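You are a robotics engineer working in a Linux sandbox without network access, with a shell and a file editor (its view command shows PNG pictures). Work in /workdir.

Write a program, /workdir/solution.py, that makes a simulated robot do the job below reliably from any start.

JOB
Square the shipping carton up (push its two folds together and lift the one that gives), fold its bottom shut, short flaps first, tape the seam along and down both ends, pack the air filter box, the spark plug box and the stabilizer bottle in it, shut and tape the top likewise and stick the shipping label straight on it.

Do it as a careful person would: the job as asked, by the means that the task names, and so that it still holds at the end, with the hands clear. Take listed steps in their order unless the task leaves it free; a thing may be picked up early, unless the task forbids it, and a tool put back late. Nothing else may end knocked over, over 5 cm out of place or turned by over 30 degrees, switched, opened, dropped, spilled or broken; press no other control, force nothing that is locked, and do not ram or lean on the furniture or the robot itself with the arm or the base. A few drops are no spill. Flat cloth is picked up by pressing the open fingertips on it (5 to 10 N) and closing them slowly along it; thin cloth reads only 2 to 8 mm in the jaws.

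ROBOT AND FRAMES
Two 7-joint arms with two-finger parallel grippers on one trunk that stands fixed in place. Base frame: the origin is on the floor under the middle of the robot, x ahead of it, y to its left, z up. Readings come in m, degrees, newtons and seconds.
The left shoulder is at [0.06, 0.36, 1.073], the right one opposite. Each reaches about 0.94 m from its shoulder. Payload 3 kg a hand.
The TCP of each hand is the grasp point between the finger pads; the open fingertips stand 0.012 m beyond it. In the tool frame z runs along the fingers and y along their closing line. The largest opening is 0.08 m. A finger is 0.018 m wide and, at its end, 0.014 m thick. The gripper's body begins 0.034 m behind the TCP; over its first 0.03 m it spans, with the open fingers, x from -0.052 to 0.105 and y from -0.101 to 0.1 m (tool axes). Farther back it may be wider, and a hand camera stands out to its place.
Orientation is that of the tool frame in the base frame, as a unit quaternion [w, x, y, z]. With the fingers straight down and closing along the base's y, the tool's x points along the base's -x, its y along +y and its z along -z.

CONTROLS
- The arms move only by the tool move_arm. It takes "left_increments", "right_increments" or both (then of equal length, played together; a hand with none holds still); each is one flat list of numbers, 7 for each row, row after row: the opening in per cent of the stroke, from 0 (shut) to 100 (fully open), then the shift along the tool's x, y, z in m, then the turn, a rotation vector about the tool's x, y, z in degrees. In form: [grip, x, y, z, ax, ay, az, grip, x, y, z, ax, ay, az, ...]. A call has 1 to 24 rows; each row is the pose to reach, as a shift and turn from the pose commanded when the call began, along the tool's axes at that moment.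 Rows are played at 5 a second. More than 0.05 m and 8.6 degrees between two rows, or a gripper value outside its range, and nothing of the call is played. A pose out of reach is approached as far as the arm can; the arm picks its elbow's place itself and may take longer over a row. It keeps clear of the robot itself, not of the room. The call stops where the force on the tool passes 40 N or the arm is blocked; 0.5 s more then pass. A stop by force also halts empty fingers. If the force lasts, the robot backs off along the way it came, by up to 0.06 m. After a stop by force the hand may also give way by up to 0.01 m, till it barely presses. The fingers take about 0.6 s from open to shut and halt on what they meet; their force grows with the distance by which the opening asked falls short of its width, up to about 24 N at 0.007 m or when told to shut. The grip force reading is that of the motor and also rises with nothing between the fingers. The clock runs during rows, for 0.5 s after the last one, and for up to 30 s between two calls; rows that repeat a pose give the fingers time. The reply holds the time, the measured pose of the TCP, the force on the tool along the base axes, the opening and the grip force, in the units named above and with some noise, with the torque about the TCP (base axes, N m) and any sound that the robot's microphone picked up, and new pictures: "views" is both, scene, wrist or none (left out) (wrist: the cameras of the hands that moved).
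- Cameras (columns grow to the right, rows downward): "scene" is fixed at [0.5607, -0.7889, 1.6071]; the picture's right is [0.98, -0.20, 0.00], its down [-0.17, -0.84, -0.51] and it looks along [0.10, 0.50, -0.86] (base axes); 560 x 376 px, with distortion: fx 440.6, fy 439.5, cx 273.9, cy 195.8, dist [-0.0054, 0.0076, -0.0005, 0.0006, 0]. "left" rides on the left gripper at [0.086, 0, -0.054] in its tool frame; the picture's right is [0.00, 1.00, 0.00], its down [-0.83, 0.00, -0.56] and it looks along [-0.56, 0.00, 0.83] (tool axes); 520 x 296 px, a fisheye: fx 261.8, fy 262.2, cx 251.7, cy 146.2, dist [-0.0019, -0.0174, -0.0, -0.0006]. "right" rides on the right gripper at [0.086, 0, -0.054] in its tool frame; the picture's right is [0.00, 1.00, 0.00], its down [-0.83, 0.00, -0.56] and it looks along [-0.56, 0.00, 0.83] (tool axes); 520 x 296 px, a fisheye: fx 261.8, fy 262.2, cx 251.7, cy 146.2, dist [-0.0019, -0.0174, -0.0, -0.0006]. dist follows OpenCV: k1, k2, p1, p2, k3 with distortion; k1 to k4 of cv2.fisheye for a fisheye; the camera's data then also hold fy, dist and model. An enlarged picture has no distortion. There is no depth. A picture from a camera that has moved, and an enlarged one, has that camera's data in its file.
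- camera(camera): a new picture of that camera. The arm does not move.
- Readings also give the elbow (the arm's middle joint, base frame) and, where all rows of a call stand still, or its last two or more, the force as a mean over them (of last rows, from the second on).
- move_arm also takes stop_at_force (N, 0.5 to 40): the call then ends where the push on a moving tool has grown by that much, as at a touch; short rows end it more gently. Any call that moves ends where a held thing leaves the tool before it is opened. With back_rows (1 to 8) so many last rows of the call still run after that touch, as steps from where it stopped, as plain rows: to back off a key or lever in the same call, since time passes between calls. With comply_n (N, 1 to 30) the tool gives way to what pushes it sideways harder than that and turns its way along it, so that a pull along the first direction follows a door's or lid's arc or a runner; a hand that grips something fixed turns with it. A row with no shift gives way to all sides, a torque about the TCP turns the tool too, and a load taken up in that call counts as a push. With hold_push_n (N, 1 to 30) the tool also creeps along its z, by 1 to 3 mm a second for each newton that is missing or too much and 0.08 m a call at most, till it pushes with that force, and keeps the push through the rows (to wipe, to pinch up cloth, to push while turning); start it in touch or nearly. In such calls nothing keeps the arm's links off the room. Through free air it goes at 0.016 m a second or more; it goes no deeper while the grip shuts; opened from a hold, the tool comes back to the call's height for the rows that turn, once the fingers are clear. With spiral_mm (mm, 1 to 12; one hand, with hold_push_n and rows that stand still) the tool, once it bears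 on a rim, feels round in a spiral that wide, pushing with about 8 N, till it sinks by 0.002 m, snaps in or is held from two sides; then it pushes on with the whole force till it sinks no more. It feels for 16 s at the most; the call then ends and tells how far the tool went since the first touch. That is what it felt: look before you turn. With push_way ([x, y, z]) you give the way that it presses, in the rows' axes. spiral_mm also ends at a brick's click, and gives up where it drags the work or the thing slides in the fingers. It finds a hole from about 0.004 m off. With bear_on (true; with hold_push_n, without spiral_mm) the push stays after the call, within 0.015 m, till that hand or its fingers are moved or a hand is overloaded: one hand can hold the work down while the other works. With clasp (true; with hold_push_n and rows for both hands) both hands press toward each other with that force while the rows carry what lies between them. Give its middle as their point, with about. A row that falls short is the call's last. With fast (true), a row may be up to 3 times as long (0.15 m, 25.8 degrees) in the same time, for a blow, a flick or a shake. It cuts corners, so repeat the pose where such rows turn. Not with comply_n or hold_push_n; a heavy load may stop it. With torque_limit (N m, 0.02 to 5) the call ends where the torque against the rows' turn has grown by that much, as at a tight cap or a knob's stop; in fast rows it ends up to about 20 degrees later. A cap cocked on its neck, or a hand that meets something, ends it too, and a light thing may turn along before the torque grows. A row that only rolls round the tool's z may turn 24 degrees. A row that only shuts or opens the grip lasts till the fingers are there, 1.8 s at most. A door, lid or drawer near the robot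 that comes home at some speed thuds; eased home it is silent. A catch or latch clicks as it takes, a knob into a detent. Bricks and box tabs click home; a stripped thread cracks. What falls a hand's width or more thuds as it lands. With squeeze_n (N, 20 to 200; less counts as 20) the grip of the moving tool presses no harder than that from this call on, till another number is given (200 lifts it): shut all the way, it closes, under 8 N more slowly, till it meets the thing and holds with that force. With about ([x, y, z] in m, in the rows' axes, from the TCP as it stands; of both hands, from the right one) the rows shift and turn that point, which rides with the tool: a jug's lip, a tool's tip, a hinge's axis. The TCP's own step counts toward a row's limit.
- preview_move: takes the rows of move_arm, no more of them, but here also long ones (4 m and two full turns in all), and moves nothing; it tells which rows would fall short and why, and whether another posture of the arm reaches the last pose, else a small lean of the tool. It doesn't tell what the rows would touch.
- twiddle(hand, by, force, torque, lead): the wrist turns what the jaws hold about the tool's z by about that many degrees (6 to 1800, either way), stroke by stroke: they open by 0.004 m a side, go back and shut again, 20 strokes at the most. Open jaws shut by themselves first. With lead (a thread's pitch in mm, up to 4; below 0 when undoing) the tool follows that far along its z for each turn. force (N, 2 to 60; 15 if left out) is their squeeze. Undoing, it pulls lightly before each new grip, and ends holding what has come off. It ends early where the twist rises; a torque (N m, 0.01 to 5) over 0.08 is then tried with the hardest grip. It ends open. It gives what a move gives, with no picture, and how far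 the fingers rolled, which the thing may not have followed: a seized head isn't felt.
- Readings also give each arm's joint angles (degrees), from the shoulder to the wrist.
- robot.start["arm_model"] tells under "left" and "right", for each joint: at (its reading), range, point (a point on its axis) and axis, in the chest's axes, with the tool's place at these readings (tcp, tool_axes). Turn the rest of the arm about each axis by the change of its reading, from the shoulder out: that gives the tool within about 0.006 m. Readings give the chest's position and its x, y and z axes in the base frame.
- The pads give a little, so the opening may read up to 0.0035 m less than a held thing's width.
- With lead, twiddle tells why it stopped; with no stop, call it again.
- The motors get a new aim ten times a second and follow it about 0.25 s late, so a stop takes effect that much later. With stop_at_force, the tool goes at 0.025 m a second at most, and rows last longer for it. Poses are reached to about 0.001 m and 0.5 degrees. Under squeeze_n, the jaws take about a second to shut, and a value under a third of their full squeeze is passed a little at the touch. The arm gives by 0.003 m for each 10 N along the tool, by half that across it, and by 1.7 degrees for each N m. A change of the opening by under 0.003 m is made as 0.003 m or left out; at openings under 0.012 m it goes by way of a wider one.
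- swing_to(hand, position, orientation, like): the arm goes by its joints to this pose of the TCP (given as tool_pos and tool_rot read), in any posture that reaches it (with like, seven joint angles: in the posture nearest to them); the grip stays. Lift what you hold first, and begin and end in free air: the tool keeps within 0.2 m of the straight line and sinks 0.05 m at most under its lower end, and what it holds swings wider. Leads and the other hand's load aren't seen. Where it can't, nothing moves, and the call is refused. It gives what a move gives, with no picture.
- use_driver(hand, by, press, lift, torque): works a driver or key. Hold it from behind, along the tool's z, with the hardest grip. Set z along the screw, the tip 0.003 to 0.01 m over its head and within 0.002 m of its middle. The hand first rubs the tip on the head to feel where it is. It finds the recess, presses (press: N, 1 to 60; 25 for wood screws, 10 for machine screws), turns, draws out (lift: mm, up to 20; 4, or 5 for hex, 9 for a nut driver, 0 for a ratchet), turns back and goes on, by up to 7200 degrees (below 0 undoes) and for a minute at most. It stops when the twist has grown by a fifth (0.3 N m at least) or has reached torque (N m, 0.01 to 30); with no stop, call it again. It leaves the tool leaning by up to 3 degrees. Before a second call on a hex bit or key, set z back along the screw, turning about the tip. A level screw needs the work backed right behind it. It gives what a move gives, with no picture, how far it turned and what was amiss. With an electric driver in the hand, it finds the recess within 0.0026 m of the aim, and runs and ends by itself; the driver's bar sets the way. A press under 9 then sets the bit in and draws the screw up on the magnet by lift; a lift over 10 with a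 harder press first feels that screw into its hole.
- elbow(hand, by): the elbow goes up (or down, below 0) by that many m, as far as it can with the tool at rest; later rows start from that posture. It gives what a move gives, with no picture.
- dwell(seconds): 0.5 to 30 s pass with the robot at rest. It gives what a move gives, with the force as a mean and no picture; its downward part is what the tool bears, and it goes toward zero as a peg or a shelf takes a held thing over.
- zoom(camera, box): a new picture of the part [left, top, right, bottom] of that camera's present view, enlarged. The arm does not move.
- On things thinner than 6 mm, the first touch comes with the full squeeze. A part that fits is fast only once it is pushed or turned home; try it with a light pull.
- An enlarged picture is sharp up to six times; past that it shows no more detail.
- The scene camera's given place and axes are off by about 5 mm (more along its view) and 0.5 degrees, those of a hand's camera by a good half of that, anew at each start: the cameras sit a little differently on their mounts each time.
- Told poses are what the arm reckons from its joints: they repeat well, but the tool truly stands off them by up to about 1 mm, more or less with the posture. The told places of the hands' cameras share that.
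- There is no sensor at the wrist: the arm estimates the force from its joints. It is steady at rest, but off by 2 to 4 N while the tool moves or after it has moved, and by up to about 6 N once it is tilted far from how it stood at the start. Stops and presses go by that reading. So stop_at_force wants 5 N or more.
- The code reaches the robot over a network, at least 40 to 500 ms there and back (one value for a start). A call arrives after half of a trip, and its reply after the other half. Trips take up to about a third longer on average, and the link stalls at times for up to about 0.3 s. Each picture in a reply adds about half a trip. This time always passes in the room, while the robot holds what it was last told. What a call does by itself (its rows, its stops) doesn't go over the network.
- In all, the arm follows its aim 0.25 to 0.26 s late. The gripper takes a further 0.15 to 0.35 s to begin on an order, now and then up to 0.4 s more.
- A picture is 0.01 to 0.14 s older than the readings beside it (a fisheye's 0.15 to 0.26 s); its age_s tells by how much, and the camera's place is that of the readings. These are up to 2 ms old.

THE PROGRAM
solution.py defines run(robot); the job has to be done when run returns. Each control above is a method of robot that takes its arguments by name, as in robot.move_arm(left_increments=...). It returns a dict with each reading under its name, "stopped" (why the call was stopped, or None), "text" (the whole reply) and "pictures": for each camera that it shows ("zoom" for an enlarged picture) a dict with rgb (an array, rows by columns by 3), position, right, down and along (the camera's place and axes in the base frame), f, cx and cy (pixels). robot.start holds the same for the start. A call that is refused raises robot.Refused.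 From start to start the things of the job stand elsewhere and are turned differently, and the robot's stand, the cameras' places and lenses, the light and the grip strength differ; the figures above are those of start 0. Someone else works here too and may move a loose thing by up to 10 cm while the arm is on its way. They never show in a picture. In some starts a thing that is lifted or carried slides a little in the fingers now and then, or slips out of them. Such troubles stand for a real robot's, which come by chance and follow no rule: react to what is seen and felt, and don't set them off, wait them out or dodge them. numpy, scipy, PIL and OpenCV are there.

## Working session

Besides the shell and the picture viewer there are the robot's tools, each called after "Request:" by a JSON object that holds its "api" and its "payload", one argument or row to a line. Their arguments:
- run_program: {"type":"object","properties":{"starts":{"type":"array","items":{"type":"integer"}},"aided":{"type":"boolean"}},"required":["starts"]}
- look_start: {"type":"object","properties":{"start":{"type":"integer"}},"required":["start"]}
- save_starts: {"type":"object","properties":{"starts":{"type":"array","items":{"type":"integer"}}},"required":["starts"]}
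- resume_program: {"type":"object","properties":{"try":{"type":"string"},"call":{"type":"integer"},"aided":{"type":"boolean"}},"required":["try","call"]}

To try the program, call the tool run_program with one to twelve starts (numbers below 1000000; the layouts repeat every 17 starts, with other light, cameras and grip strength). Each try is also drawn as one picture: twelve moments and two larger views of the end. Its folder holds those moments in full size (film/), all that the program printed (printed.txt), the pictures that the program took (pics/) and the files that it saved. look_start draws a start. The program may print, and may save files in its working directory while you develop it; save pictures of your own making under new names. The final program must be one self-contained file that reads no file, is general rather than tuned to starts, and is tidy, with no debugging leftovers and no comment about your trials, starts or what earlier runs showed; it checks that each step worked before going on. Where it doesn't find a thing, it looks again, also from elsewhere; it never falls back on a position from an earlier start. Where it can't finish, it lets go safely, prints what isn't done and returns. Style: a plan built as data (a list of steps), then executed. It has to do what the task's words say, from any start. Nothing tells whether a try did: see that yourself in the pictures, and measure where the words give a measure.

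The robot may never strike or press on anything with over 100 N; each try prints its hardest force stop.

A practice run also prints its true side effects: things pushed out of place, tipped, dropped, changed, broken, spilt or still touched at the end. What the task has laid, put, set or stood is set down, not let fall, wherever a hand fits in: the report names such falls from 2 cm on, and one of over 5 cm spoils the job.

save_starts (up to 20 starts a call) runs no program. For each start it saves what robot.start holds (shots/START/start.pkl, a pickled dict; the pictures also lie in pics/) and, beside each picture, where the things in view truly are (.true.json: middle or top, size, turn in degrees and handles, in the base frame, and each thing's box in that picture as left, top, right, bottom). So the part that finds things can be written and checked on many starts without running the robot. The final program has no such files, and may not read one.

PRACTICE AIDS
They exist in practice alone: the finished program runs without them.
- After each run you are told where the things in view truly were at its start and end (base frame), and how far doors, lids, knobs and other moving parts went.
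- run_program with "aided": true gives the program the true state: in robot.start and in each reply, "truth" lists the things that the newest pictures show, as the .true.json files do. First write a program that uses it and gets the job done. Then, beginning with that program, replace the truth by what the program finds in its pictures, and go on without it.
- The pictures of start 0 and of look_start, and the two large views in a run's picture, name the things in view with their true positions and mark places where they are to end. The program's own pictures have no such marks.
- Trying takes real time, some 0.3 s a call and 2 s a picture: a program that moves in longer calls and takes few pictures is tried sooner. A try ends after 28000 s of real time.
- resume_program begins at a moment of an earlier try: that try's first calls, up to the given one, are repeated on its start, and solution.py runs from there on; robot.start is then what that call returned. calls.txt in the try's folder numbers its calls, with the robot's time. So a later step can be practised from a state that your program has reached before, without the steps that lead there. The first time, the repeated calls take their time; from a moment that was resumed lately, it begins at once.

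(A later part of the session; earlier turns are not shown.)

```bash
cd /workdir; ls; wc -l src/*
```

```text
bak
build.py
dev
mk.py
old
pics
runs
shots
solution.py
src
start0
v
  146 src/a_base.py
  347 src/c_arm.py
   88 src/d_carton.py
  263 src/f_sight.py
  133 src/g_things.py
  280 src/h_moves.py
   93 src/i_places.py
  142 src/j_bench.py
  453 src/k_job.py
 1945 total
```

```bash
cd /workdir; cat src/a_base.py src/c_arm.py
```

```text
"""Set up a shipping carton, pack it, tape it shut and label it, with two arms."""
import contextlib
import copy
import functools
import heapq
import itertools
from collections import namedtuple

import cv2
import numpy as np
from scipy.spatial.transform import Rotation

X, Y, Z = np.eye(3)
HANDS = ("left", "right")
OTHER = dict(zip(HANDS, HANDS[::-1]))
TABLE = 0.74


class Trouble(Exception):
    """A step did not go as it should."""


def require(condition, complaint):
    if not condition:
        raise Trouble(complaint)


# ---------------------------------------------------------------- geometry

Pose = namedtuple("Pose", "p R grip", defaults=[None])
Box = namedtuple("Box", "c R half round", defaults=[False])


def unit(v):
    return np.asarray(v, float) / np.linalg.norm(v)


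def cos_sin(degrees):
    return np.cos(np.radians(degrees)), np.sin(np.radians(degrees))


def blend(u, v, degrees):
    """The direction u, leant toward v by so many degrees."""
    c, s = cos_sin(degrees)
    return u * c + v * s


def heading(degrees):
    return blend(X, Y, degrees)


def bearing(v):
    return float(np.degrees(np.arctan2(v[1], v[0])))


def wrap(degrees, period=360):
    return (degrees + period / 2) % period - period / 2


def from_vector(v):
    return cv2.Rodrigues(np.asarray(v, float))[0]


def to_vector(R):
    return Rotation.from_matrix(R).as_rotvec()


def rot(axis, degrees):
    return from_vector(unit(axis) * np.radians(degrees))


def angle_between(A, B):
    return float(np.degrees(np.arccos(np.clip((np.trace(A.T @ B) - 1) / 2, -1, 1))))


def aim(z, x):
    """The tool frame with the fingers along z and the camera on the side of x."""
    z = unit(z)
    x = unit(x - z * (x @ z))
    return frame(x, cross(z, x))


def level(yaw):
    return frame(heading(yaw), heading(yaw + 90))


def shifted(pose, by):
    return pose._replace(p=pose.p + by)


def backed(pose, distance):
    return shifted(pose, -distance * pose.R[:, 2])


def gripping(pose, grip):
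    return pose._replace(grip=grip)


def compose(base, pose):
    """A pose that is given in the frame `base`, in the room's frame."""
    return Pose(base.p + base.R @ pose.p, base.R @ pose.R, pose.grip)


def relative(base, pose):
    """A pose in the room, in the frame `base`."""
    return Pose((pose.p - base.p) @ base.R, base.R.T @ pose.R, pose.grip)


def cross(u, v):
    return np.array([u[1] * v[2] - u[2] * v[1], u[2] * v[0] - u[0] * v[2], u[0] * v[1] - u[1] * v[0]])


def frame(x, y):
    return np.array([x, y, cross(x, y)]).T


def block(c, R, *half):
    return Box(np.asarray(c, float), R, np.array(half))


def drum(c, R, radius, half_height):
    """A cylinder about the third axis of R."""
    return Box(np.asarray(c, float), R, np.array([radius, radius, half_height]), True)


def skin(box):
    """The corners of a box, or points round the rims of a cylinder."""
    rim = [heading(turn) for turn in range(0, 360, 30)] if box.round else [X + Y, X - Y, Y - X, -X - Y]
    return box.c + (np.vstack([rim - Z, rim + Z]) * box.half) @ box.R.T


def at_height(p, z):
    return np.array([p[0], p[1], z])


def distance_to(box, points):
    """Signed distance of each point from a box."""
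    d = np.abs((points - box.c) @ box.R)
    if box.round:
        d = np.stack([np.hypot(d[..., 0], d[..., 1]), d[..., 2]], -1) - box.half[1:]
    else:
        d = d - box.half
    return np.linalg.norm(np.maximum(d, 0), axis=-1) + np.minimum(d.max(-1), 0)


DOWN = aim(-Z, -X)


# ---------------------------------------------------------------- the arms

class Arm:
    """Kinematics of one arm, to foresee whether it can follow a path."""

    def __init__(self, start, hand):
        model = start["arm_model"][hand]
        chest = np.array(start["chest position"])
        self.zero = np.array(model["at"], float)
        self.low, self.high = np.array(model["range"], float).T
        self.points = np.array(model["point"]) + chest
        self.axes = np.array([unit(a) for a in model["axis"]])
        self.tcp = np.array(model["tcp"]) + chest
        self.tool = np.array(model["tool_axes"]).T
        self.shoulder = self.points[1]

    def forward(self, q):
        R, t, points, axes = np.eye(3), np.zeros(3), [], []
        for p, a, turn in zip(self.points, self.axes, np.radians(q - self.zero)):
            points.append(R @ p + t)
            axes.append(R @ a)
            R = R @ from_vector(a * turn)
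            t = points[-1] - R @ p
        return R @ self.tcp + t, R @ self.tool, np.array(points), np.array(axes)

    def solve(self, pose, q, rounds=20):
        """Joint angles for a pose, reached from q, and how far they miss it."""
        middle, half = (self.high + self.low) / 2, (self.high - self.low) / 2
        for i in range(rounds + 1):
            p, R, points, axes = self.forward(q)
            miss = np.r_[pose.p - p, 0.3 * cv2.Rodrigues(pose.R @ R.T)[0].ravel()]
            if i == rounds or (i > 2 and miss @ miss < 1e-7):
                return q, np.linalg.norm(miss)
            J = np.vstack([np.cross(axes, p - points).T, 0.3 * axes.T])
            u = (q - middle) / half
            weighted = J.T / (1 + (25 * np.maximum(np.abs(u) - 0.8, 0)) ** 2)[:, None]
            inverse = weighted @ np.linalg.inv(J @ weighted + 1e-4 * np.eye(6))
            away = -0.15 * u ** 7
            step = inverse @ (miss - J @ away) + away
            step *= min(1, 0.25 / (np.abs(step).max() + 1e-9))
            q = np.clip(q + np.degrees(step), self.low + 1, self.high - 1)

    def stretch(self, places, directions):
        """The least distance from shoulder to wrist with the tool at these places, pointing these ways."""
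        way = self.shoulder - places + 0.21 * directions
        along = (way * directions).sum(-1)
        return np.hypot(np.sqrt((way ** 2).sum(-1) - along ** 2) - 0.088, along)

    def room(self, q):
        """Degrees left to the nearest joint limit or to the outstretched elbow."""
        return min((q - self.low).min(), (self.high - q).min(), q[3] - 35)

    def follow(self, poses, q):
        """The postures along a path, or None where the arm would fall short."""
        postures = []
        for pose in poses:
            q, miss = self.solve(pose, q)
            if miss > 0.002:
                return None
            postures.append(q)
        return postures

    def postures(self, pose):
        """Some different ways to stand at a pose, with the elbow up."""
        found = []
        azimuth = bearing(pose.p - self.shoulder)
        for swivel, roll in itertools.product((0, 50, -50), (-150, -45, 60)):
            seed = np.array([azimuth - swivel, 45, swivel, 100, 0, 70, roll], float)
            q, miss = self.solve(pose, seed, 60)
            if miss < 0.002 and all(np.abs(q - other).max() > 15 for other in found):
                found.append(q)
        return found

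    def links(self, q):
        """Centres of balls of 6 cm radius that stand for the forearm and the wrist."""
        p, R, points, _ = self.forward(q)
        return np.vstack([np.linspace(points[3], points[5], 5), p - 0.2 * R[:, 2]])


def slab(front, back, pitch):
    """Points on the skin between two rectangles, each (x0, x1, y0, y1, z)."""
    points = []
    layers = int(abs(back[4] - front[4]) / pitch) + 2
    for k, (x0, x1, y0, y1, z) in enumerate(np.linspace(front, back, layers)):
        xs = np.linspace(x0, x1, int((x1 - x0) / pitch) + 2)
        ys = np.linspace(y0, y1, int((y1 - y0) / pitch) + 2)
        points += [(x, y, z) for x in xs for y in ys
                   if k in (0, layers - 1) or x in (x0, x1) or y in (y0, y1)]
    return np.array(points)


FINGERTIP = np.array([0.009, 0, 0.0123])
FINGER = np.vstack([
    slab((-.009, .009, 0, .014, .0123), (-.009, .009, 0, .014, -.006), 0.01),
    slab((-.009, .009, .008, .014, -.006), (-.0105, .0105, .012, .026, -.024), 0.01),
    slab((-.0105, .0105, .012, .026, -.03), (-.0105, .0105, .012, .026, -.034), 0.02)])
HOUSING = np.vstack([
    slab((-.016, .016, -.096, .096, -.034), (-.021, .021, -.102, .102, -.05), 0.017),
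    slab((-.021, .021, -.102, .102, -.062), (-.027, .027, -.1, .1, -.12), 0.02),
    slab((-.052, -.028, -.022, .022, -.042), (-.052, -.028, -.022, .022, -.085), 0.02),
    slab((-.013, .013, -.013, .013, .013), (-.013, .013, -.013, .013, -.013), 0.015)
    @ rot(Y, -34).T + [.093, 0, -.065],
    np.linspace([.03, 0, -.092], [.08, 0, -.07], 5),
    [0.047 * heading(a) - h * Z for a in range(0, 360, 30) for h in (.125, .145, .17)]])


def half_gap(grip):
    return grip * 0.0004


def grip_for(gap):
    return float(np.clip(gap / 0.0008, 0, 100))


def fingers(grip):
    finger = FINGER + half_gap(grip) * Y
    return np.vstack([finger, finger * [1, -1, 1]])


def placed(points, pose):
    return points @ pose.R.T + pose.p


def hand_shape(grip):
    return np.vstack([HOUSING, fingers(grip)])


def clearance(points, boxes):
    """The least distance of the points from the boxes."""
    points = np.reshape(points, (-1, 3))
    return min([distance_to(box, points).min() for box in boxes], default=1.0)


def between(a, b, step, turn):
    """How many rows it takes from one pose to the next."""
    rows = max(np.linalg.norm(b.p - a.p) / step, angle_between(a.R, b.R) / turn)
    return max(1, int(np.ceil(rows - 1e-3)))


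def interpolate(a, b, rows):
    turn = to_vector(a.R.T @ b.R)
    return [Pose(a.p + (b.p - a.p) * f, a.R @ from_vector(turn * f), b.grip)
            for f in np.arange(1, rows + 1) / rows]


def densify(path, step=0.04, turn=10):
    dense = list(path[:1])
    for a, b in zip(path, path[1:]):
        dense += interpolate(a, b, between(a, b, step, turn))
    return dense


def tilt_and_twist(R):
    """A tool frame as a tilt out of the plumb (a rotation vector) and a twist about it."""
    axis = np.cross(-Z, R[:, 2])
    tilt = axis / (np.linalg.norm(axis) + 1e-12) * np.arccos(np.clip(-R[2, 2], -1, 1))
    return tilt, bearing(from_vector(-tilt) @ R[:, 0])


def glide(a, b, long_way):
    """Poses from a to b with the fingers kept downward, twisting the short or the long way."""
    (tilt0, twist0), (tilt1, twist1) = tilt_and_twist(a.R), tilt_and_twist(b.R)
    twist = wrap(twist1 - twist0)
    if long_way:
        twist -= 360 * np.sign(twist)
    turn = np.hypot(twist, np.degrees(np.linalg.norm(tilt1 - tilt0)))
    rows = int(max(np.linalg.norm(b.p - a.p) / 0.04, turn / 7.5)) + 1
    return [Pose(a.p + (b.p - a.p) * f,
                 from_vector(tilt0 + (tilt1 - tilt0) * f) @ aim(-Z, heading(twist0 + twist * f)), b.grip)
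            for f in np.arange(1, rows + 1) / rows]


class Rig:
    """The robot, moved by poses in the base frame."""

    def __init__(self, robot):
        self.robot = robot
        self.reading = dict(robot.start)
        self.arms = {hand: Arm(robot.start, hand) for hand in HANDS}
        self.told = {hand: self.pose(hand)._replace(grip=grip_for(self.gap(hand))) for hand in HANDS}
        self.load = {hand: np.zeros((0, 3)) for hand in HANDS}
        self.heard = ""

    def call(self, control, **arguments):
        try:
            reply = getattr(self.robot, control)(**arguments)
        except self.robot.Refused as refusal:
            raise Trouble(f"{control} was refused: {refusal}") from None
        self.reading.update(reply)
        self.heard += "".join(line for line in reply["text"].splitlines() if line.startswith("heard"))
        return reply

    def listen(self):
        """What was heard since the last time of asking."""
        heard, self.heard = self.heard, ""
        return heard

    def pose(self, hand):
        w, x, y, z = self.reading[hand + "_tool_rot"]
        return Pose(np.array(self.reading[hand + "_tool_pos"]), Rotation.from_quat([x, y, z, w]).as_matrix())

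    def force(self, hand):
        return np.array(self.reading[hand + "_ft_force"])

    def gap(self, hand):
        return self.reading[hand + "_finger_gap"]

    def joints(self, hand):
        return np.array(self.reading[hand + "_joint angles"], float)

    def miss(self, hand):
        """How far the tool stands from where it was told to, in m and in degrees."""
        told, pose = self.told[hand], self.pose(hand)
        return np.linalg.norm(pose.p - told.p), angle_between(pose.R, told.R)

    def settle(self, hand):
        self.told[hand] = self.pose(hand)._replace(grip=self.told[hand].grip)

    def dwell(self, seconds):
        self.call("dwell", seconds=seconds)

    def play(self, rows, **options):
        """Play rows of poses; True where a touch that was asked for ended them."""
        count = len(next(iter(rows.values())))
        size = -(-count // -(-count // 24))
        for first in range(0, count, size):
            arguments = {}
            for hand, poses in rows.items():
                p, R, _ = self.told[hand]
                arguments[hand + "_increments"] = [
                    float(v) for row in poses[first:first + size]
                    for v in (row.grip, *R.T @ (row.p - p), *np.degrees(to_vector(R.T @ row.R)))]
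            stopped = self.call("move_arm", views="none", **arguments, **options)["stopped"]
            short = []
            for hand, poses in rows.items():
                self.told[hand] = poses[first:first + size][-1]
                distance, angle = self.miss(hand)
                if stopped or distance > 0.03 or angle > 8:
                    self.settle(hand)
                    short.append(hand)
            if stopped and "stop_at_force" in options:
                return True
            require(not short, f"the {' and '.join(short)} arm stopped short ({stopped or 'out of reach'})")
        return False

    def move(self, left=None, right=None, step=0.018, turn=8, hold=1, **options):
        """Move one hand or both in step through waypoints, at so many m and degrees a row."""
        paths = {hand: [path] if isinstance(path, Pose) else list(path)
                 for hand, path in zip(HANDS, (left, right)) if path is not None}
        rows = {hand: [self.told[hand]] for hand in paths}
        for i in range(max(map(len, paths.values()))):
            goals = {hand: path[min(i, len(path) - 1)] for hand, path in paths.items()}
            count = max(between(rows[hand][-1], goal, step, turn) for hand, goal in goals.items())
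            for hand, goal in goals.items():
                last = rows[hand][-1]
                rows[hand] += interpolate(last, goal if goal.grip is not None else gripping(goal, last.grip), count)
        return self.play({hand: r[1:] + r[-1:] * hold for hand, r in rows.items()}, **options)

    def set_grip(self, grip, *hands):
        self.move(**{hand: gripping(self.told[hand], grip) for hand in hands}, hold=4)

    def outline(self, hand, pose):
        return placed(np.vstack([hand_shape(pose.grip), self.load[hand]]), pose)

    def other_hand(self, hand):
        """Boxes round the other hand and its wrist."""
        p, R, _ = self.told[OTHER[hand]]
        return [Box(p - 0.06 * R[:, 2], R, np.array([0.05, 0.12, 0.09])),
                Box(p - 0.07 * R[:, 2] + 0.06 * R[:, 0], R, np.array([0.07, 0.035, 0.05])),
                Box(p - 0.22 * R[:, 2], R, np.array([0.08, 0.08, 0.08]))]

    def ease(self, hand, poses, q, boxes):
        """Degrees of room that the arm keeps along poses; negative if it cannot follow them."""
        arm = self.arms[hand]
        postures = arm.follow(poses, q)
        if postures is None:
            return -1
        links = np.vstack([arm.links(q) for q in postures[::2]])
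        if min(clearance(links, boxes), links[:, 2].min() - TABLE) < 0.055:
            return -1
        return min(arm.room(q) for q in postures[len(postures) // 8:])

    def best_ease(self, hand, path, boxes=()):
        """The room that the arm keeps along a path if it starts in its best posture for it."""
        return max((self.ease(hand, densify(path, 0.06, 20), q, boxes) for q in self.arms[hand].postures(path[0])),
                   default=-1)

    def routes(self, hand, goal, boxes):
        """Free ways to a goal, up, across and down: the lowest for either sense of twist."""
        here = self.told[hand]
        boxes = boxes + self.other_hand(hand)
        ends = min(clearance(self.outline(hand, gripping(pose, goal.grip)), boxes) for pose in (here, goal))
        floor = TABLE + (0.085 if np.linalg.norm((goal.p - here.p)[:2]) > 0.05 else 0.01)
        for long_way in (False, True):
            for z in np.arange(min(here.p[2], goal.p[2]), 1.22, 0.03):
                a, b = (Pose(at_height(pose.p, max(z, pose.p[2])), pose.R, goal.grip) for pose in (here, goal))
                across = glide(a, b, long_way)
                points = np.vstack([self.outline(hand, pose) for pose in [a] + across])
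                if clearance(points, boxes) > min(0.025, ends - 0.002) and points[:, 2].min() > floor:
                    yield [gripping(a, here.grip)] + across + [goal]
                    break

    def travel(self, hand, goal, boxes, then=()):
        """Go to a goal clear of the boxes, in a posture in which the arm can go on through `then`."""
        goal = goal if goal.grip is not None else gripping(goal, self.told[hand].grip)
        after = densify([goal, *then])
        outline = self.outline(hand, goal)
        require(min(clearance(outline, boxes), outline[:, 2].min() - TABLE) > 0,
                f"there is no room for the {hand} hand at {np.round(goal.p, 2)}")
        routes = list(self.routes(hand, goal, boxes))
        best, room = None, 0
        for route in routes:
            ease = self.ease(hand, densify([self.told[hand]] + route) + after, self.joints(hand), boxes)
            if ease > room + 4 * (best is not None):
                best, room = route, ease
            if room > 12:
                break
        if room < 6:
            best = self.swing(hand, goal, after, boxes, room) or best
        require(best, f"the {hand} arm finds no way to {np.round(goal.p, 2)}")
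        near = shifted(goal, min(0.14, best[-2].p[2] - goal.p[2]) * Z)
        self.move(**{hand: best[:-1] + densify([near, goal], 0.02)}, step=0.045, turn=8.4)
        distance, angle = self.miss(hand)
        if distance > 0.002 or angle > 0.8:
            self.settle(hand)
            self.move(**{hand: goal})
            require(self.miss(hand)[0] < 0.005, f"the {hand} arm does not reach {np.round(goal.p, 2)}")

    def swing(self, hand, goal, after, boxes, to_beat):
        """Change to a better posture high over the table; gives the way from there to the goal."""
        here, arm = self.told[hand], self.arms[hand]
        inward = unit(at_height(arm.shoulder - goal.p, 0))
        high = Pose(at_height(goal.p + 0.08 * inward, max(1.1, goal.p[2])), goal.R, goal.grip)
        rest = [high, goal._replace(p=at_height(goal.p, max(1.0, goal.p[2]))), goal]
        options = [(self.ease(hand, densify(rest) + after, q, boxes), tuple(q)) for q in arm.postures(high)]
        room, q = max(options, default=(-1, None))
        if room <= to_beat + 2:
            return None
        inward = unit(at_height(arm.shoulder - here.p, 0))
        self.move(**{hand: [here._replace(p=at_height(here.p, max(1.0, here.p[2]))),
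                            here._replace(p=at_height(here.p + 0.05 * inward, max(1.1, here.p[2])))]}, step=0.04)
        x, y, z, w = map(float, Rotation.from_matrix(high.R).as_quat())
        self.call("swing_to", hand=hand, position=high.p.tolist(), orientation=[w, x, y, z], like=list(map(float, q)))
        self.settle(hand)
        return rest
```

```bash
cd /workdir; cat src/d_carton.py src/f_sight.py
```

```text
# ---------------------------------------------------------------- the carton

CARD = 0.0033
HALF = np.array([0.11, 0.075, 0.0505])
OUTER = HALF + [CARD, CARD, 0.0017]
FLAP, TAPE = 0.076, 0.048
HINGE, CREASE = (0.0445, HALF[2]), (0.047, HALF[2])  # short and long flaps: inner edge and middle of the fold
TUBE = HALF[2] + FLAP
SHORT, LONG = (0, 1), (2, 3)


class Carton:
    """The carton.

    Its axes are a along it, n across it and u toward the end that is being worked on.  `flaps`
    and `far_flaps` hold the angles at that end and at the other one, for the sides -a, +a, -n
    and +n: 0 in line with the wall, 90 shut, below 0 bent outward.  `skew` is the angle between
    its walls: about 0 folded flat, 90 square.
    """

    def __init__(self, c, M, flaps=(0, 0, 0, 0), far_flaps=(0, 0, 0, 0), skew=90):
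        self.c, self.M, self.skew = np.array(c, float), M, skew
        self.flaps, self.far_flaps = np.array(flaps, float), np.array(far_flaps, float)
        self.a, self.n, self.u = M.T
        self.pose, self.yaw = Pose(self.c, M), bearing(self.a)

    def changed(self, **changes):
        return Carton(**{**dict(c=self.c, M=self.M, flaps=self.flaps, far_flaps=self.far_flaps, skew=self.skew),
                         **changes})

    def posed(self, c, M):
        """The same carton resting on the table over c."""
        below = OUTER[2] if (self.far_flaps if M[2, 2] > 0 else self.flaps).min() > 80 else TUBE
        height = np.abs(M[2]) @ [OUTER[0], HALF[1] * cos_sin(self.skew)[1] + CARD, below]
        return self.changed(c=at_height(c, TABLE + height), M=M)

    def moved(self, dx, dy, turn):
        return self.changed(c=self.c + [dx, dy, 0], M=level(turn) @ self.M)

    def folded(self, which, angles):
        flaps = self.flaps.copy()
        flaps[list(which)] = angles
        return self.changed(flaps=flaps)

    def reversed(self):
        """The same carton, with its other end as the one to work on."""
        order = [0, 1, 3, 2]
        return Carton(self.c, self.M * [1, -1, -1], self.far_flaps[order], self.flaps[order], 180 - self.skew)

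    def outward(self, k):
        return (blend(self.a, self.n, self.skew - 90), self.n)[k // 2] * (-1, 1)[k % 2]

    def wall(self, k):
        """The middle of a wall's inner face."""
        return self.c + HALF[k // 2] * (self.a, blend(self.a, self.n, self.skew))[k // 2] * (-1, 1)[k % 2]

    def flap(self, k, angle=None, end=1):
        """Middle of the hinge, direction from it to the free edge, and the outer face's normal."""
        if angle is None:
            angle = (self.flaps if end > 0 else self.far_flaps)[k]
        out, up = self.outward(k), end * self.u
        return self.wall(k) + HINGE[k // 2] * up, blend(up, -out, angle), blend(out, up, angle)

    def flap_panel(self, k, angle=None, end=1):
        _, along, normal = self.flap(k, angle, end)
        crease = self.wall(k) + CARD / 2 * self.outward(k) + CREASE[k // 2] * end * self.u
        return block(crease + along * FLAP / 2, frame(along, normal), FLAP / 2, CARD / 2, HALF[1 - k // 2] - 0.003)

    def solids(self):
        """Boxes for the four walls, the four flaps, the four far flaps and, if the flaps are shut, the tape on them."""
        walls = [block(self.wall(k) + CARD / 2 * self.outward(k), frame(self.u, self.outward(k)),
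                       CREASE[k // 2], CARD / 2, HALF[1 - k // 2]) for k in range(4)]
        tape = [block(self.c + OUTER[2] * self.u, self.M, OUTER[0], TAPE / 2, 0.0002)] if self.is_shut() else []
        return walls + [self.flap_panel(k, end=end) for end in (1, -1) for k in range(4)] + tape

    def is_shut(self):
        return self.flaps.min() >= 90

    def bulk(self):
        """Boxes to steer round."""
        return self.solids() + ([Box(self.c, self.M, HALF)] if self.skew > 80 else [])


def lying(c, yaw, skew):
    """The carton on its -n wall, its bottom flaps toward the robot at a yaw of -90."""
    return Carton(c, frame(heading(yaw), Z), skew=skew).posed(c, frame(heading(yaw), Z))


# ---------------------------------------------------------------- seeing

OPPONENTS = np.array([[1 / 3, 1 / 3, 1 / 3], [1.2, -1.2, 0], [0.5, 0.5, -1]], np.float32)
CHANCE = 0.3


def edge_filter(degrees):
    """A kernel that gives the slope across a line of this direction."""
    x, y = np.meshgrid(np.arange(-6, 7), np.arange(-6, 7))
    c, s = cos_sin(degrees)
    along, across = x * c + y * s, y * c - x * s
    kernel = across * np.exp(-(along / 2.8) ** 2 / 2 - across ** 2 / 2)
    return (kernel / (kernel * across).sum()).astype(np.float32)


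def telling(slope, usual):
    """From 0 to 1: how far a slope of colour stands out from the usual one."""
    return slope ** 2 / (slope ** 2 + usual ** 2)


@functools.lru_cache(maxsize=None)
def edge_samples(half, is_round, spacing):
    """Points on a solid's edges: place, direction, the two faces' normals, and 1 on a smooth side."""
    half, rows = np.array(half), []

    def line(middle, axis, one, other, smooth):
        count = int(2 * (half @ axis) / spacing + 0.4)
        for f in (np.arange(count) + 0.5) / max(count, 1) * 2 - 1:
            rows.append([*middle + f * half * axis, *axis, *one, *other, smooth])

    if is_round:
        for turn in range(0, 360, 10):
            line(half * heading(turn), Z, heading(turn - 5) / half, heading(turn + 5) / half, 1)
        for turn, end in itertools.product(np.arange(0, 360, np.degrees(spacing / half[0])), (-Z, Z)):
            rows.append([*half * (heading(turn) + end), *unit(half * heading(turn + 90)), *heading(turn) / half, *end, 0])
    else:
        for (axis, u, v), s, t in itertools.product(((X, Y, Z), (Y, Z, X), (Z, X, Y)), (-1, 1), (-1, 1)):
            line(half * (s * u + t * v), axis, s * u, t * v, 0)
    return np.array(rows)


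def hidden(points, eye, solids):
    """Which of the points a solid hides from the eye."""
    blocked = np.zeros(len(points), bool)
    for solid in solids:
        start = (points - solid.c) @ solid.R
        way = (eye - solid.c) @ solid.R - start + 1e-9
        half = np.maximum(solid.half * ([0.7, 0.7, 1] if solid.round else 1) - 0.0005, 0)
        one, other = (-half - start) / way, (half - start) / way
        enter, leave = np.minimum(one, other).max(1), np.maximum(one, other).min(1)
        blocked |= (enter < leave) & (leave > 0) & (enter < 1)
    return blocked


class View:
    """A picture of a hand's fisheye camera.

    `mount` holds how that camera is shifted and turned from where it is said to be, and
    `blockers` the solids that are known to stand in the picture.
    """

    def __init__(self, picture, hand_pose, mount, blockers=()):
        self.p = np.array(picture["position"])
        self.R = aim(picture["along"], np.array(picture["right"]))
        self.f = np.array([picture["f"], picture["fy"]])
        self.centre = np.array([picture["cx"], picture["cy"]])
        self.bend = [*picture["dist"][::-1], 1]
        self.mount, self.blockers = mount, list(blockers)
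        rgb = np.asarray(picture["rgb"], np.float32)
        self.size = np.array(rgb.shape[1::-1])
        self.usable = self.unmasked(hand_pose)
        self.rgb = rgb / self.cast(rgb, hand_pose)
        self.colours = self.rgb @ OPPONENTS.T
        self.edge_maps = self.map_edges()

    def behind(self, solids):
        view = copy.copy(self)
        view.blockers = self.blockers + list(solids)
        return view

    def stand(self):
        return self.p + self.R @ self.mount[:3], self.R @ from_vector(self.mount[3:])

    def project(self, points):
        p, R = self.stand()
        x, y, z = np.moveaxis((points - p) @ R, -1, 0)
        r = np.hypot(x, y) + 1e-9
        theta = np.minimum(np.arctan2(r, z), 1.4)
        scale = theta * np.polyval(self.bend, theta ** 2) / r
        return np.stack([x * scale, y * scale], -1) * self.f + self.centre

    def on_level(self, pixels, z):
        """Where the rays of pixels meet the level z."""
        p, R = self.stand()
        xy = (pixels - self.centre) / self.f
        theta = bent = np.linalg.norm(xy, axis=-1, keepdims=True) + 1e-9
        for _ in range(6):
            theta = bent / np.polyval(self.bend, theta ** 2)
        rays = np.concatenate([xy / bent * np.sin(theta), np.cos(theta)], -1) @ R.T
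        return p + rays * (z - p[2]) / np.minimum(rays[..., 2:], -0.05)

    def patch(self, points, margin=0):
        """A mask of what the hull of some points covers."""
        mask = np.zeros(self.size[::-1], np.uint8)
        hull = cv2.convexHull(np.round(self.project(points)).astype(np.int32))
        cv2.fillConvexPoly(mask, hull, 1)
        if margin:
            cv2.polylines(mask, [hull], True, int(margin > 0), 2 * abs(margin))
        return mask > 0

    def unmasked(self, hand_pose):
        """The pixels that show the room, and not the fingers or the lens's rim."""
        x, y = np.meshgrid(*map(np.arange, self.size))
        usable = np.hypot(x - self.centre[0], y - self.centre[1]) < 1.04 * self.f[0]
        for finger in np.split(placed(fingers(hand_pose.grip), hand_pose), 2):
            usable &= ~self.patch(finger, 11)
        usable[:2] = usable[-2:] = usable[:, :2] = usable[:, -2:] = False
        return usable

    def cast(self, rgb, hand_pose):
        """The colour that grey has in this picture, as the fingers' links show it."""
        link = slab((0, .01, .014, .024, -.012), (0, .01, .014, .024, -.028), 0.01) + half_gap(hand_pose.grip) * Y
        grey = np.median(rgb[self.patch(placed(link, hand_pose)) | self.patch(placed(link * [1, -1, 1], hand_pose))], 0)
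        return np.clip((grey + 3) / (grey + 3).mean(), 0.65, 1.4)

    def lookup(self, image, pixels, *layer):
        u, v = np.moveaxis(np.clip(pixels + 0.5, 0, self.size - 1).astype(int), -1, 0)
        return image[(*layer, v, u)]

    def sees(self, points, solids=()):
        return (self.lookup(self.usable, self.project(points))
                & ~hidden(points, self.stand()[0], [*solids, *self.blockers]))

    def map_edges(self):
        """For eight directions, how near each pixel lies to an edge that runs that way."""
        light = cv2.GaussianBlur(self.colours[..., 0], (0, 0), 3) + 10
        slopes = np.array([np.linalg.norm(cv2.filter2D(self.colours, -1, edge_filter(turn)), axis=-1) / light
                           for turn in np.arange(8) * 22.5])
        maps = telling(slopes, 0.02 + 2 * np.median(slopes)) * (slopes / (slopes.max(0) + 1e-6)) ** 2
        maps = np.array([cv2.GaussianBlur(cv2.dilate(m, np.ones((3, 3))), (0, 0), 1.5) for m in maps])
        maps[:, ~self.usable] = CHANCE
        return maps

    def outline(self, solids, spacing, only=None):
        """The solids' edges in sight: each point's solid, its place in that solid, in the room, and its direction."""
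        eye, parts = self.stand()[0], []
        for i in range(len(solids)) if only is None else only:
            c, R, half, is_round = solids[i]
            rows = edge_samples(tuple(half), is_round, spacing)
            toward = (eye - c) @ R - rows[:, :3]
            one, other = ((toward * rows[:, k:k + 3]).sum(1) > 0 for k in (6, 9))
            rows = rows[np.where(rows[:, 12], one != other, one | other)]
            parts.append(np.column_stack([np.full(len(rows), i), rows[:, :3], rows[:, :3] @ R.T + c, rows[:, 3:6] @ R.T]))
        rows = np.vstack(parts)
        rows = rows[self.sees(rows[:, 4:7], solids)]
        return rows[:, 0].astype(int), rows[:, 1:4], rows[:, 4:7], rows[:, 7:]

    def support(self, points, directions):
        """How much more than chance the picture shows edges at these points."""
        pixels = self.project(points)
        step = self.project(points + 0.002 * directions) - pixels
        layer = np.round(np.arctan2(step[..., 1], step[..., 0]) * 8 / np.pi).astype(int) % 8
        return self.lookup(self.edge_maps, pixels, layer) - CHANCE

    def nearest_edges(self, points, directions, spacing, reach):
        """The picture's edges within `reach` pixels: normals, distances along them from the origin, and weights."""
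        pixels = self.project(points)
        along = self.project(points + spacing * directions) - pixels
        normals = along[:, ::-1] * [-1, 1] / (np.linalg.norm(along, axis=1, keepdims=True) + 1e-9)
        offsets = np.arange(-10.5, 10.6, 0.5)
        grid = pixels[:, None] + offsets[:, None] * normals[:, None]
        profile = np.mean([cv2.remap(self.colours, np.float32(grid + k * along[:, None]), None, cv2.INTER_LINEAR,
                                     borderMode=cv2.BORDER_REPLICATE) for k in np.linspace(-0.9, 0.9, 7)], 0)
        slope = np.linalg.norm(profile[:, 4:] - profile[:, :-4], axis=-1) / 2 / (profile[..., :1].mean(1) + 10)
        before, peak, after, offsets = slope[:, :-2], slope[:, 1:-1], slope[:, 2:], offsets[3:-3]
        usual = 0.012 + 2.5 * np.percentile(peak, 40, axis=1, keepdims=True)
        merit = telling(peak, usual) * (peak >= before) * (peak > after) * (np.abs(offsets) <= reach)
        best = np.arange(len(points)), (merit * np.exp(-(offsets / reach) ** 2)).argmax(1)
        shift = 0.25 * (after - before)[best] / np.maximum((2 * peak - before - after)[best], 1e-6)
        return normals, (normals * pixels).sum(1) + offsets[best[1]] + np.clip(shift, -0.5, 0.5), merit[best]

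    def painted(self, paint):
        """The pixels that have a colour."""
        r, g, b = np.moveaxis(cv2.GaussianBlur(self.rgb, (0, 0), 0.8) / np.median(self.colours[..., 0]) + 0.03, -1, 0)
        return paint(r, g, b) & self.usable

    def spots(self, paint, z):
        """Where blobs of a colour lie, if they lie at the height z."""
        mask = cv2.morphologyEx(np.uint8(self.painted(paint)), cv2.MORPH_CLOSE, np.ones((5, 5)))
        _, _, stats, middles = cv2.connectedComponentsWithStats(mask)
        return list(self.on_level(middles[1:][stats[1:, cv2.CC_STAT_AREA] > 40], z))

    def stands_out(self, solids, paint):
        """How much more of a colour there is on the solids than just round them, and on how many pixels."""
        inside = np.any([self.patch(skin(solid), -1) for solid in solids], 0) & self.usable
        ring = np.any([self.patch(skin(solid), 6) & ~self.patch(skin(solid), 1) for solid in solids], 0) & ~inside
        mask = self.painted(paint)
        return mask[inside].sum() / (inside.sum() + 20) - mask[ring].sum() / ((ring & self.usable).sum() + 20), inside.sum()


def agreement(views, solids, spacing=0.006):
    """Which share of the solids' outline the pictures show, and on how many points that rests."""
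    shown = [np.zeros(0)]
    for view in views:
        _, _, points, directions = view.outline(solids, spacing)
        if len(points):
            shown.append(view.nearest_edges(points, directions, spacing, 1.5)[2])
    shown = np.concatenate(shown)
    return shown.sum() / max(len(shown), 1), len(shown)


def fit(views, model, guess, spread, spacing=0.006, reaches=(7, 5, 3, 2, 2), noise=2.0):
    """The parameters, within about `spread` of a guess, that lay the model's solids on the pictures' edges."""
    guess, spread = np.array(guess, float), np.array(spread, float)
    values = guess.copy()
    for reach in reaches:
        solids, marks = model(values), []
        for view in views:
            index, local, points, directions = view.outline(solids, spacing)
            if len(points):
                marks.append((view, index, local, *view.nearest_edges(points, directions, spacing, reach)))
        if not marks:
            break

        def misses(values):
            c, R = (np.array(part) for part in list(zip(*model(values)))[:2])
            return np.concatenate([(view.project(c[i] + np.einsum("nij,nj->ni", R[i], local)) * normals).sum(1) - wanted
                                   for view, i, local, normals, wanted, _ in marks])

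        miss, merit = misses(values), np.concatenate([mark[-1] for mark in marks])
        J = np.array([(misses(values + 0.002 * nudge) - miss) / 0.002 for nudge in np.diag(spread)]).T
        step = np.zeros(len(values))
        for _ in range(4):
            weights = merit / (1 + ((miss + J @ step) / (0.35 * reach)) ** 2) / noise ** 2
            step = -np.linalg.solve(J.T * weights @ J + np.eye(len(values)), J.T * weights @ miss + (values - guess) / spread)
        values = values + step * spread
    return values


def scan(views, solids, pivot, span, turns, count=4, pitch=0.007, spacing=0.012):
    """The likeliest shifts (within ±span) and turns about a pivot of solids that stand on the table."""
    steps = [np.arange(-(s // pitch), s // pitch + 1) * pitch for s in np.broadcast_to(span, 2)]
    places = np.array(list(itertools.product(*steps, turns)), np.float32)
    outlines = [(view, *view.outline(solids, spacing)[2:]) for view in views]
    total = sum(len(points) for _, points, _ in outlines)
    for wanted, keep in ((40, 0.04), (300, 1)):
        c, s = cos_sin(places[:, 2:])
        score = np.zeros(len(places))
        for view, points, directions in outlines:
            pick = np.random.default_rng(0).permutation(len(points))[:len(points) * wanted // max(total, 1) + 1]
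            for rows in np.array_split(np.arange(len(places)), len(places) // 3000 + 1):
                turned = [np.stack(np.broadcast_arrays(c[rows] * x - s[rows] * y, s[rows] * x + c[rows] * y, z), -1)
                          for x, y, z in ((points[pick] - pivot).T, directions[pick].T)]
                score[rows] += view.support(turned[0] + pivot + places[rows, None] * [1, 1, 0], turned[1]).sum(1)
        places = places[np.argsort(-score)[:max(200, int(keep * len(places)))]]
    radius = np.sqrt(np.mean([np.sum((skin(solid) - pivot)[:, :2] ** 2, 1) for solid in solids]))
    best = []
    while len(places) and len(best) < count:
        best.append(places[0].astype(float))
        places = places[np.linalg.norm((places - places[0]) * [1, 1, np.radians(radius)], axis=1) > 0.018]
    return best
```

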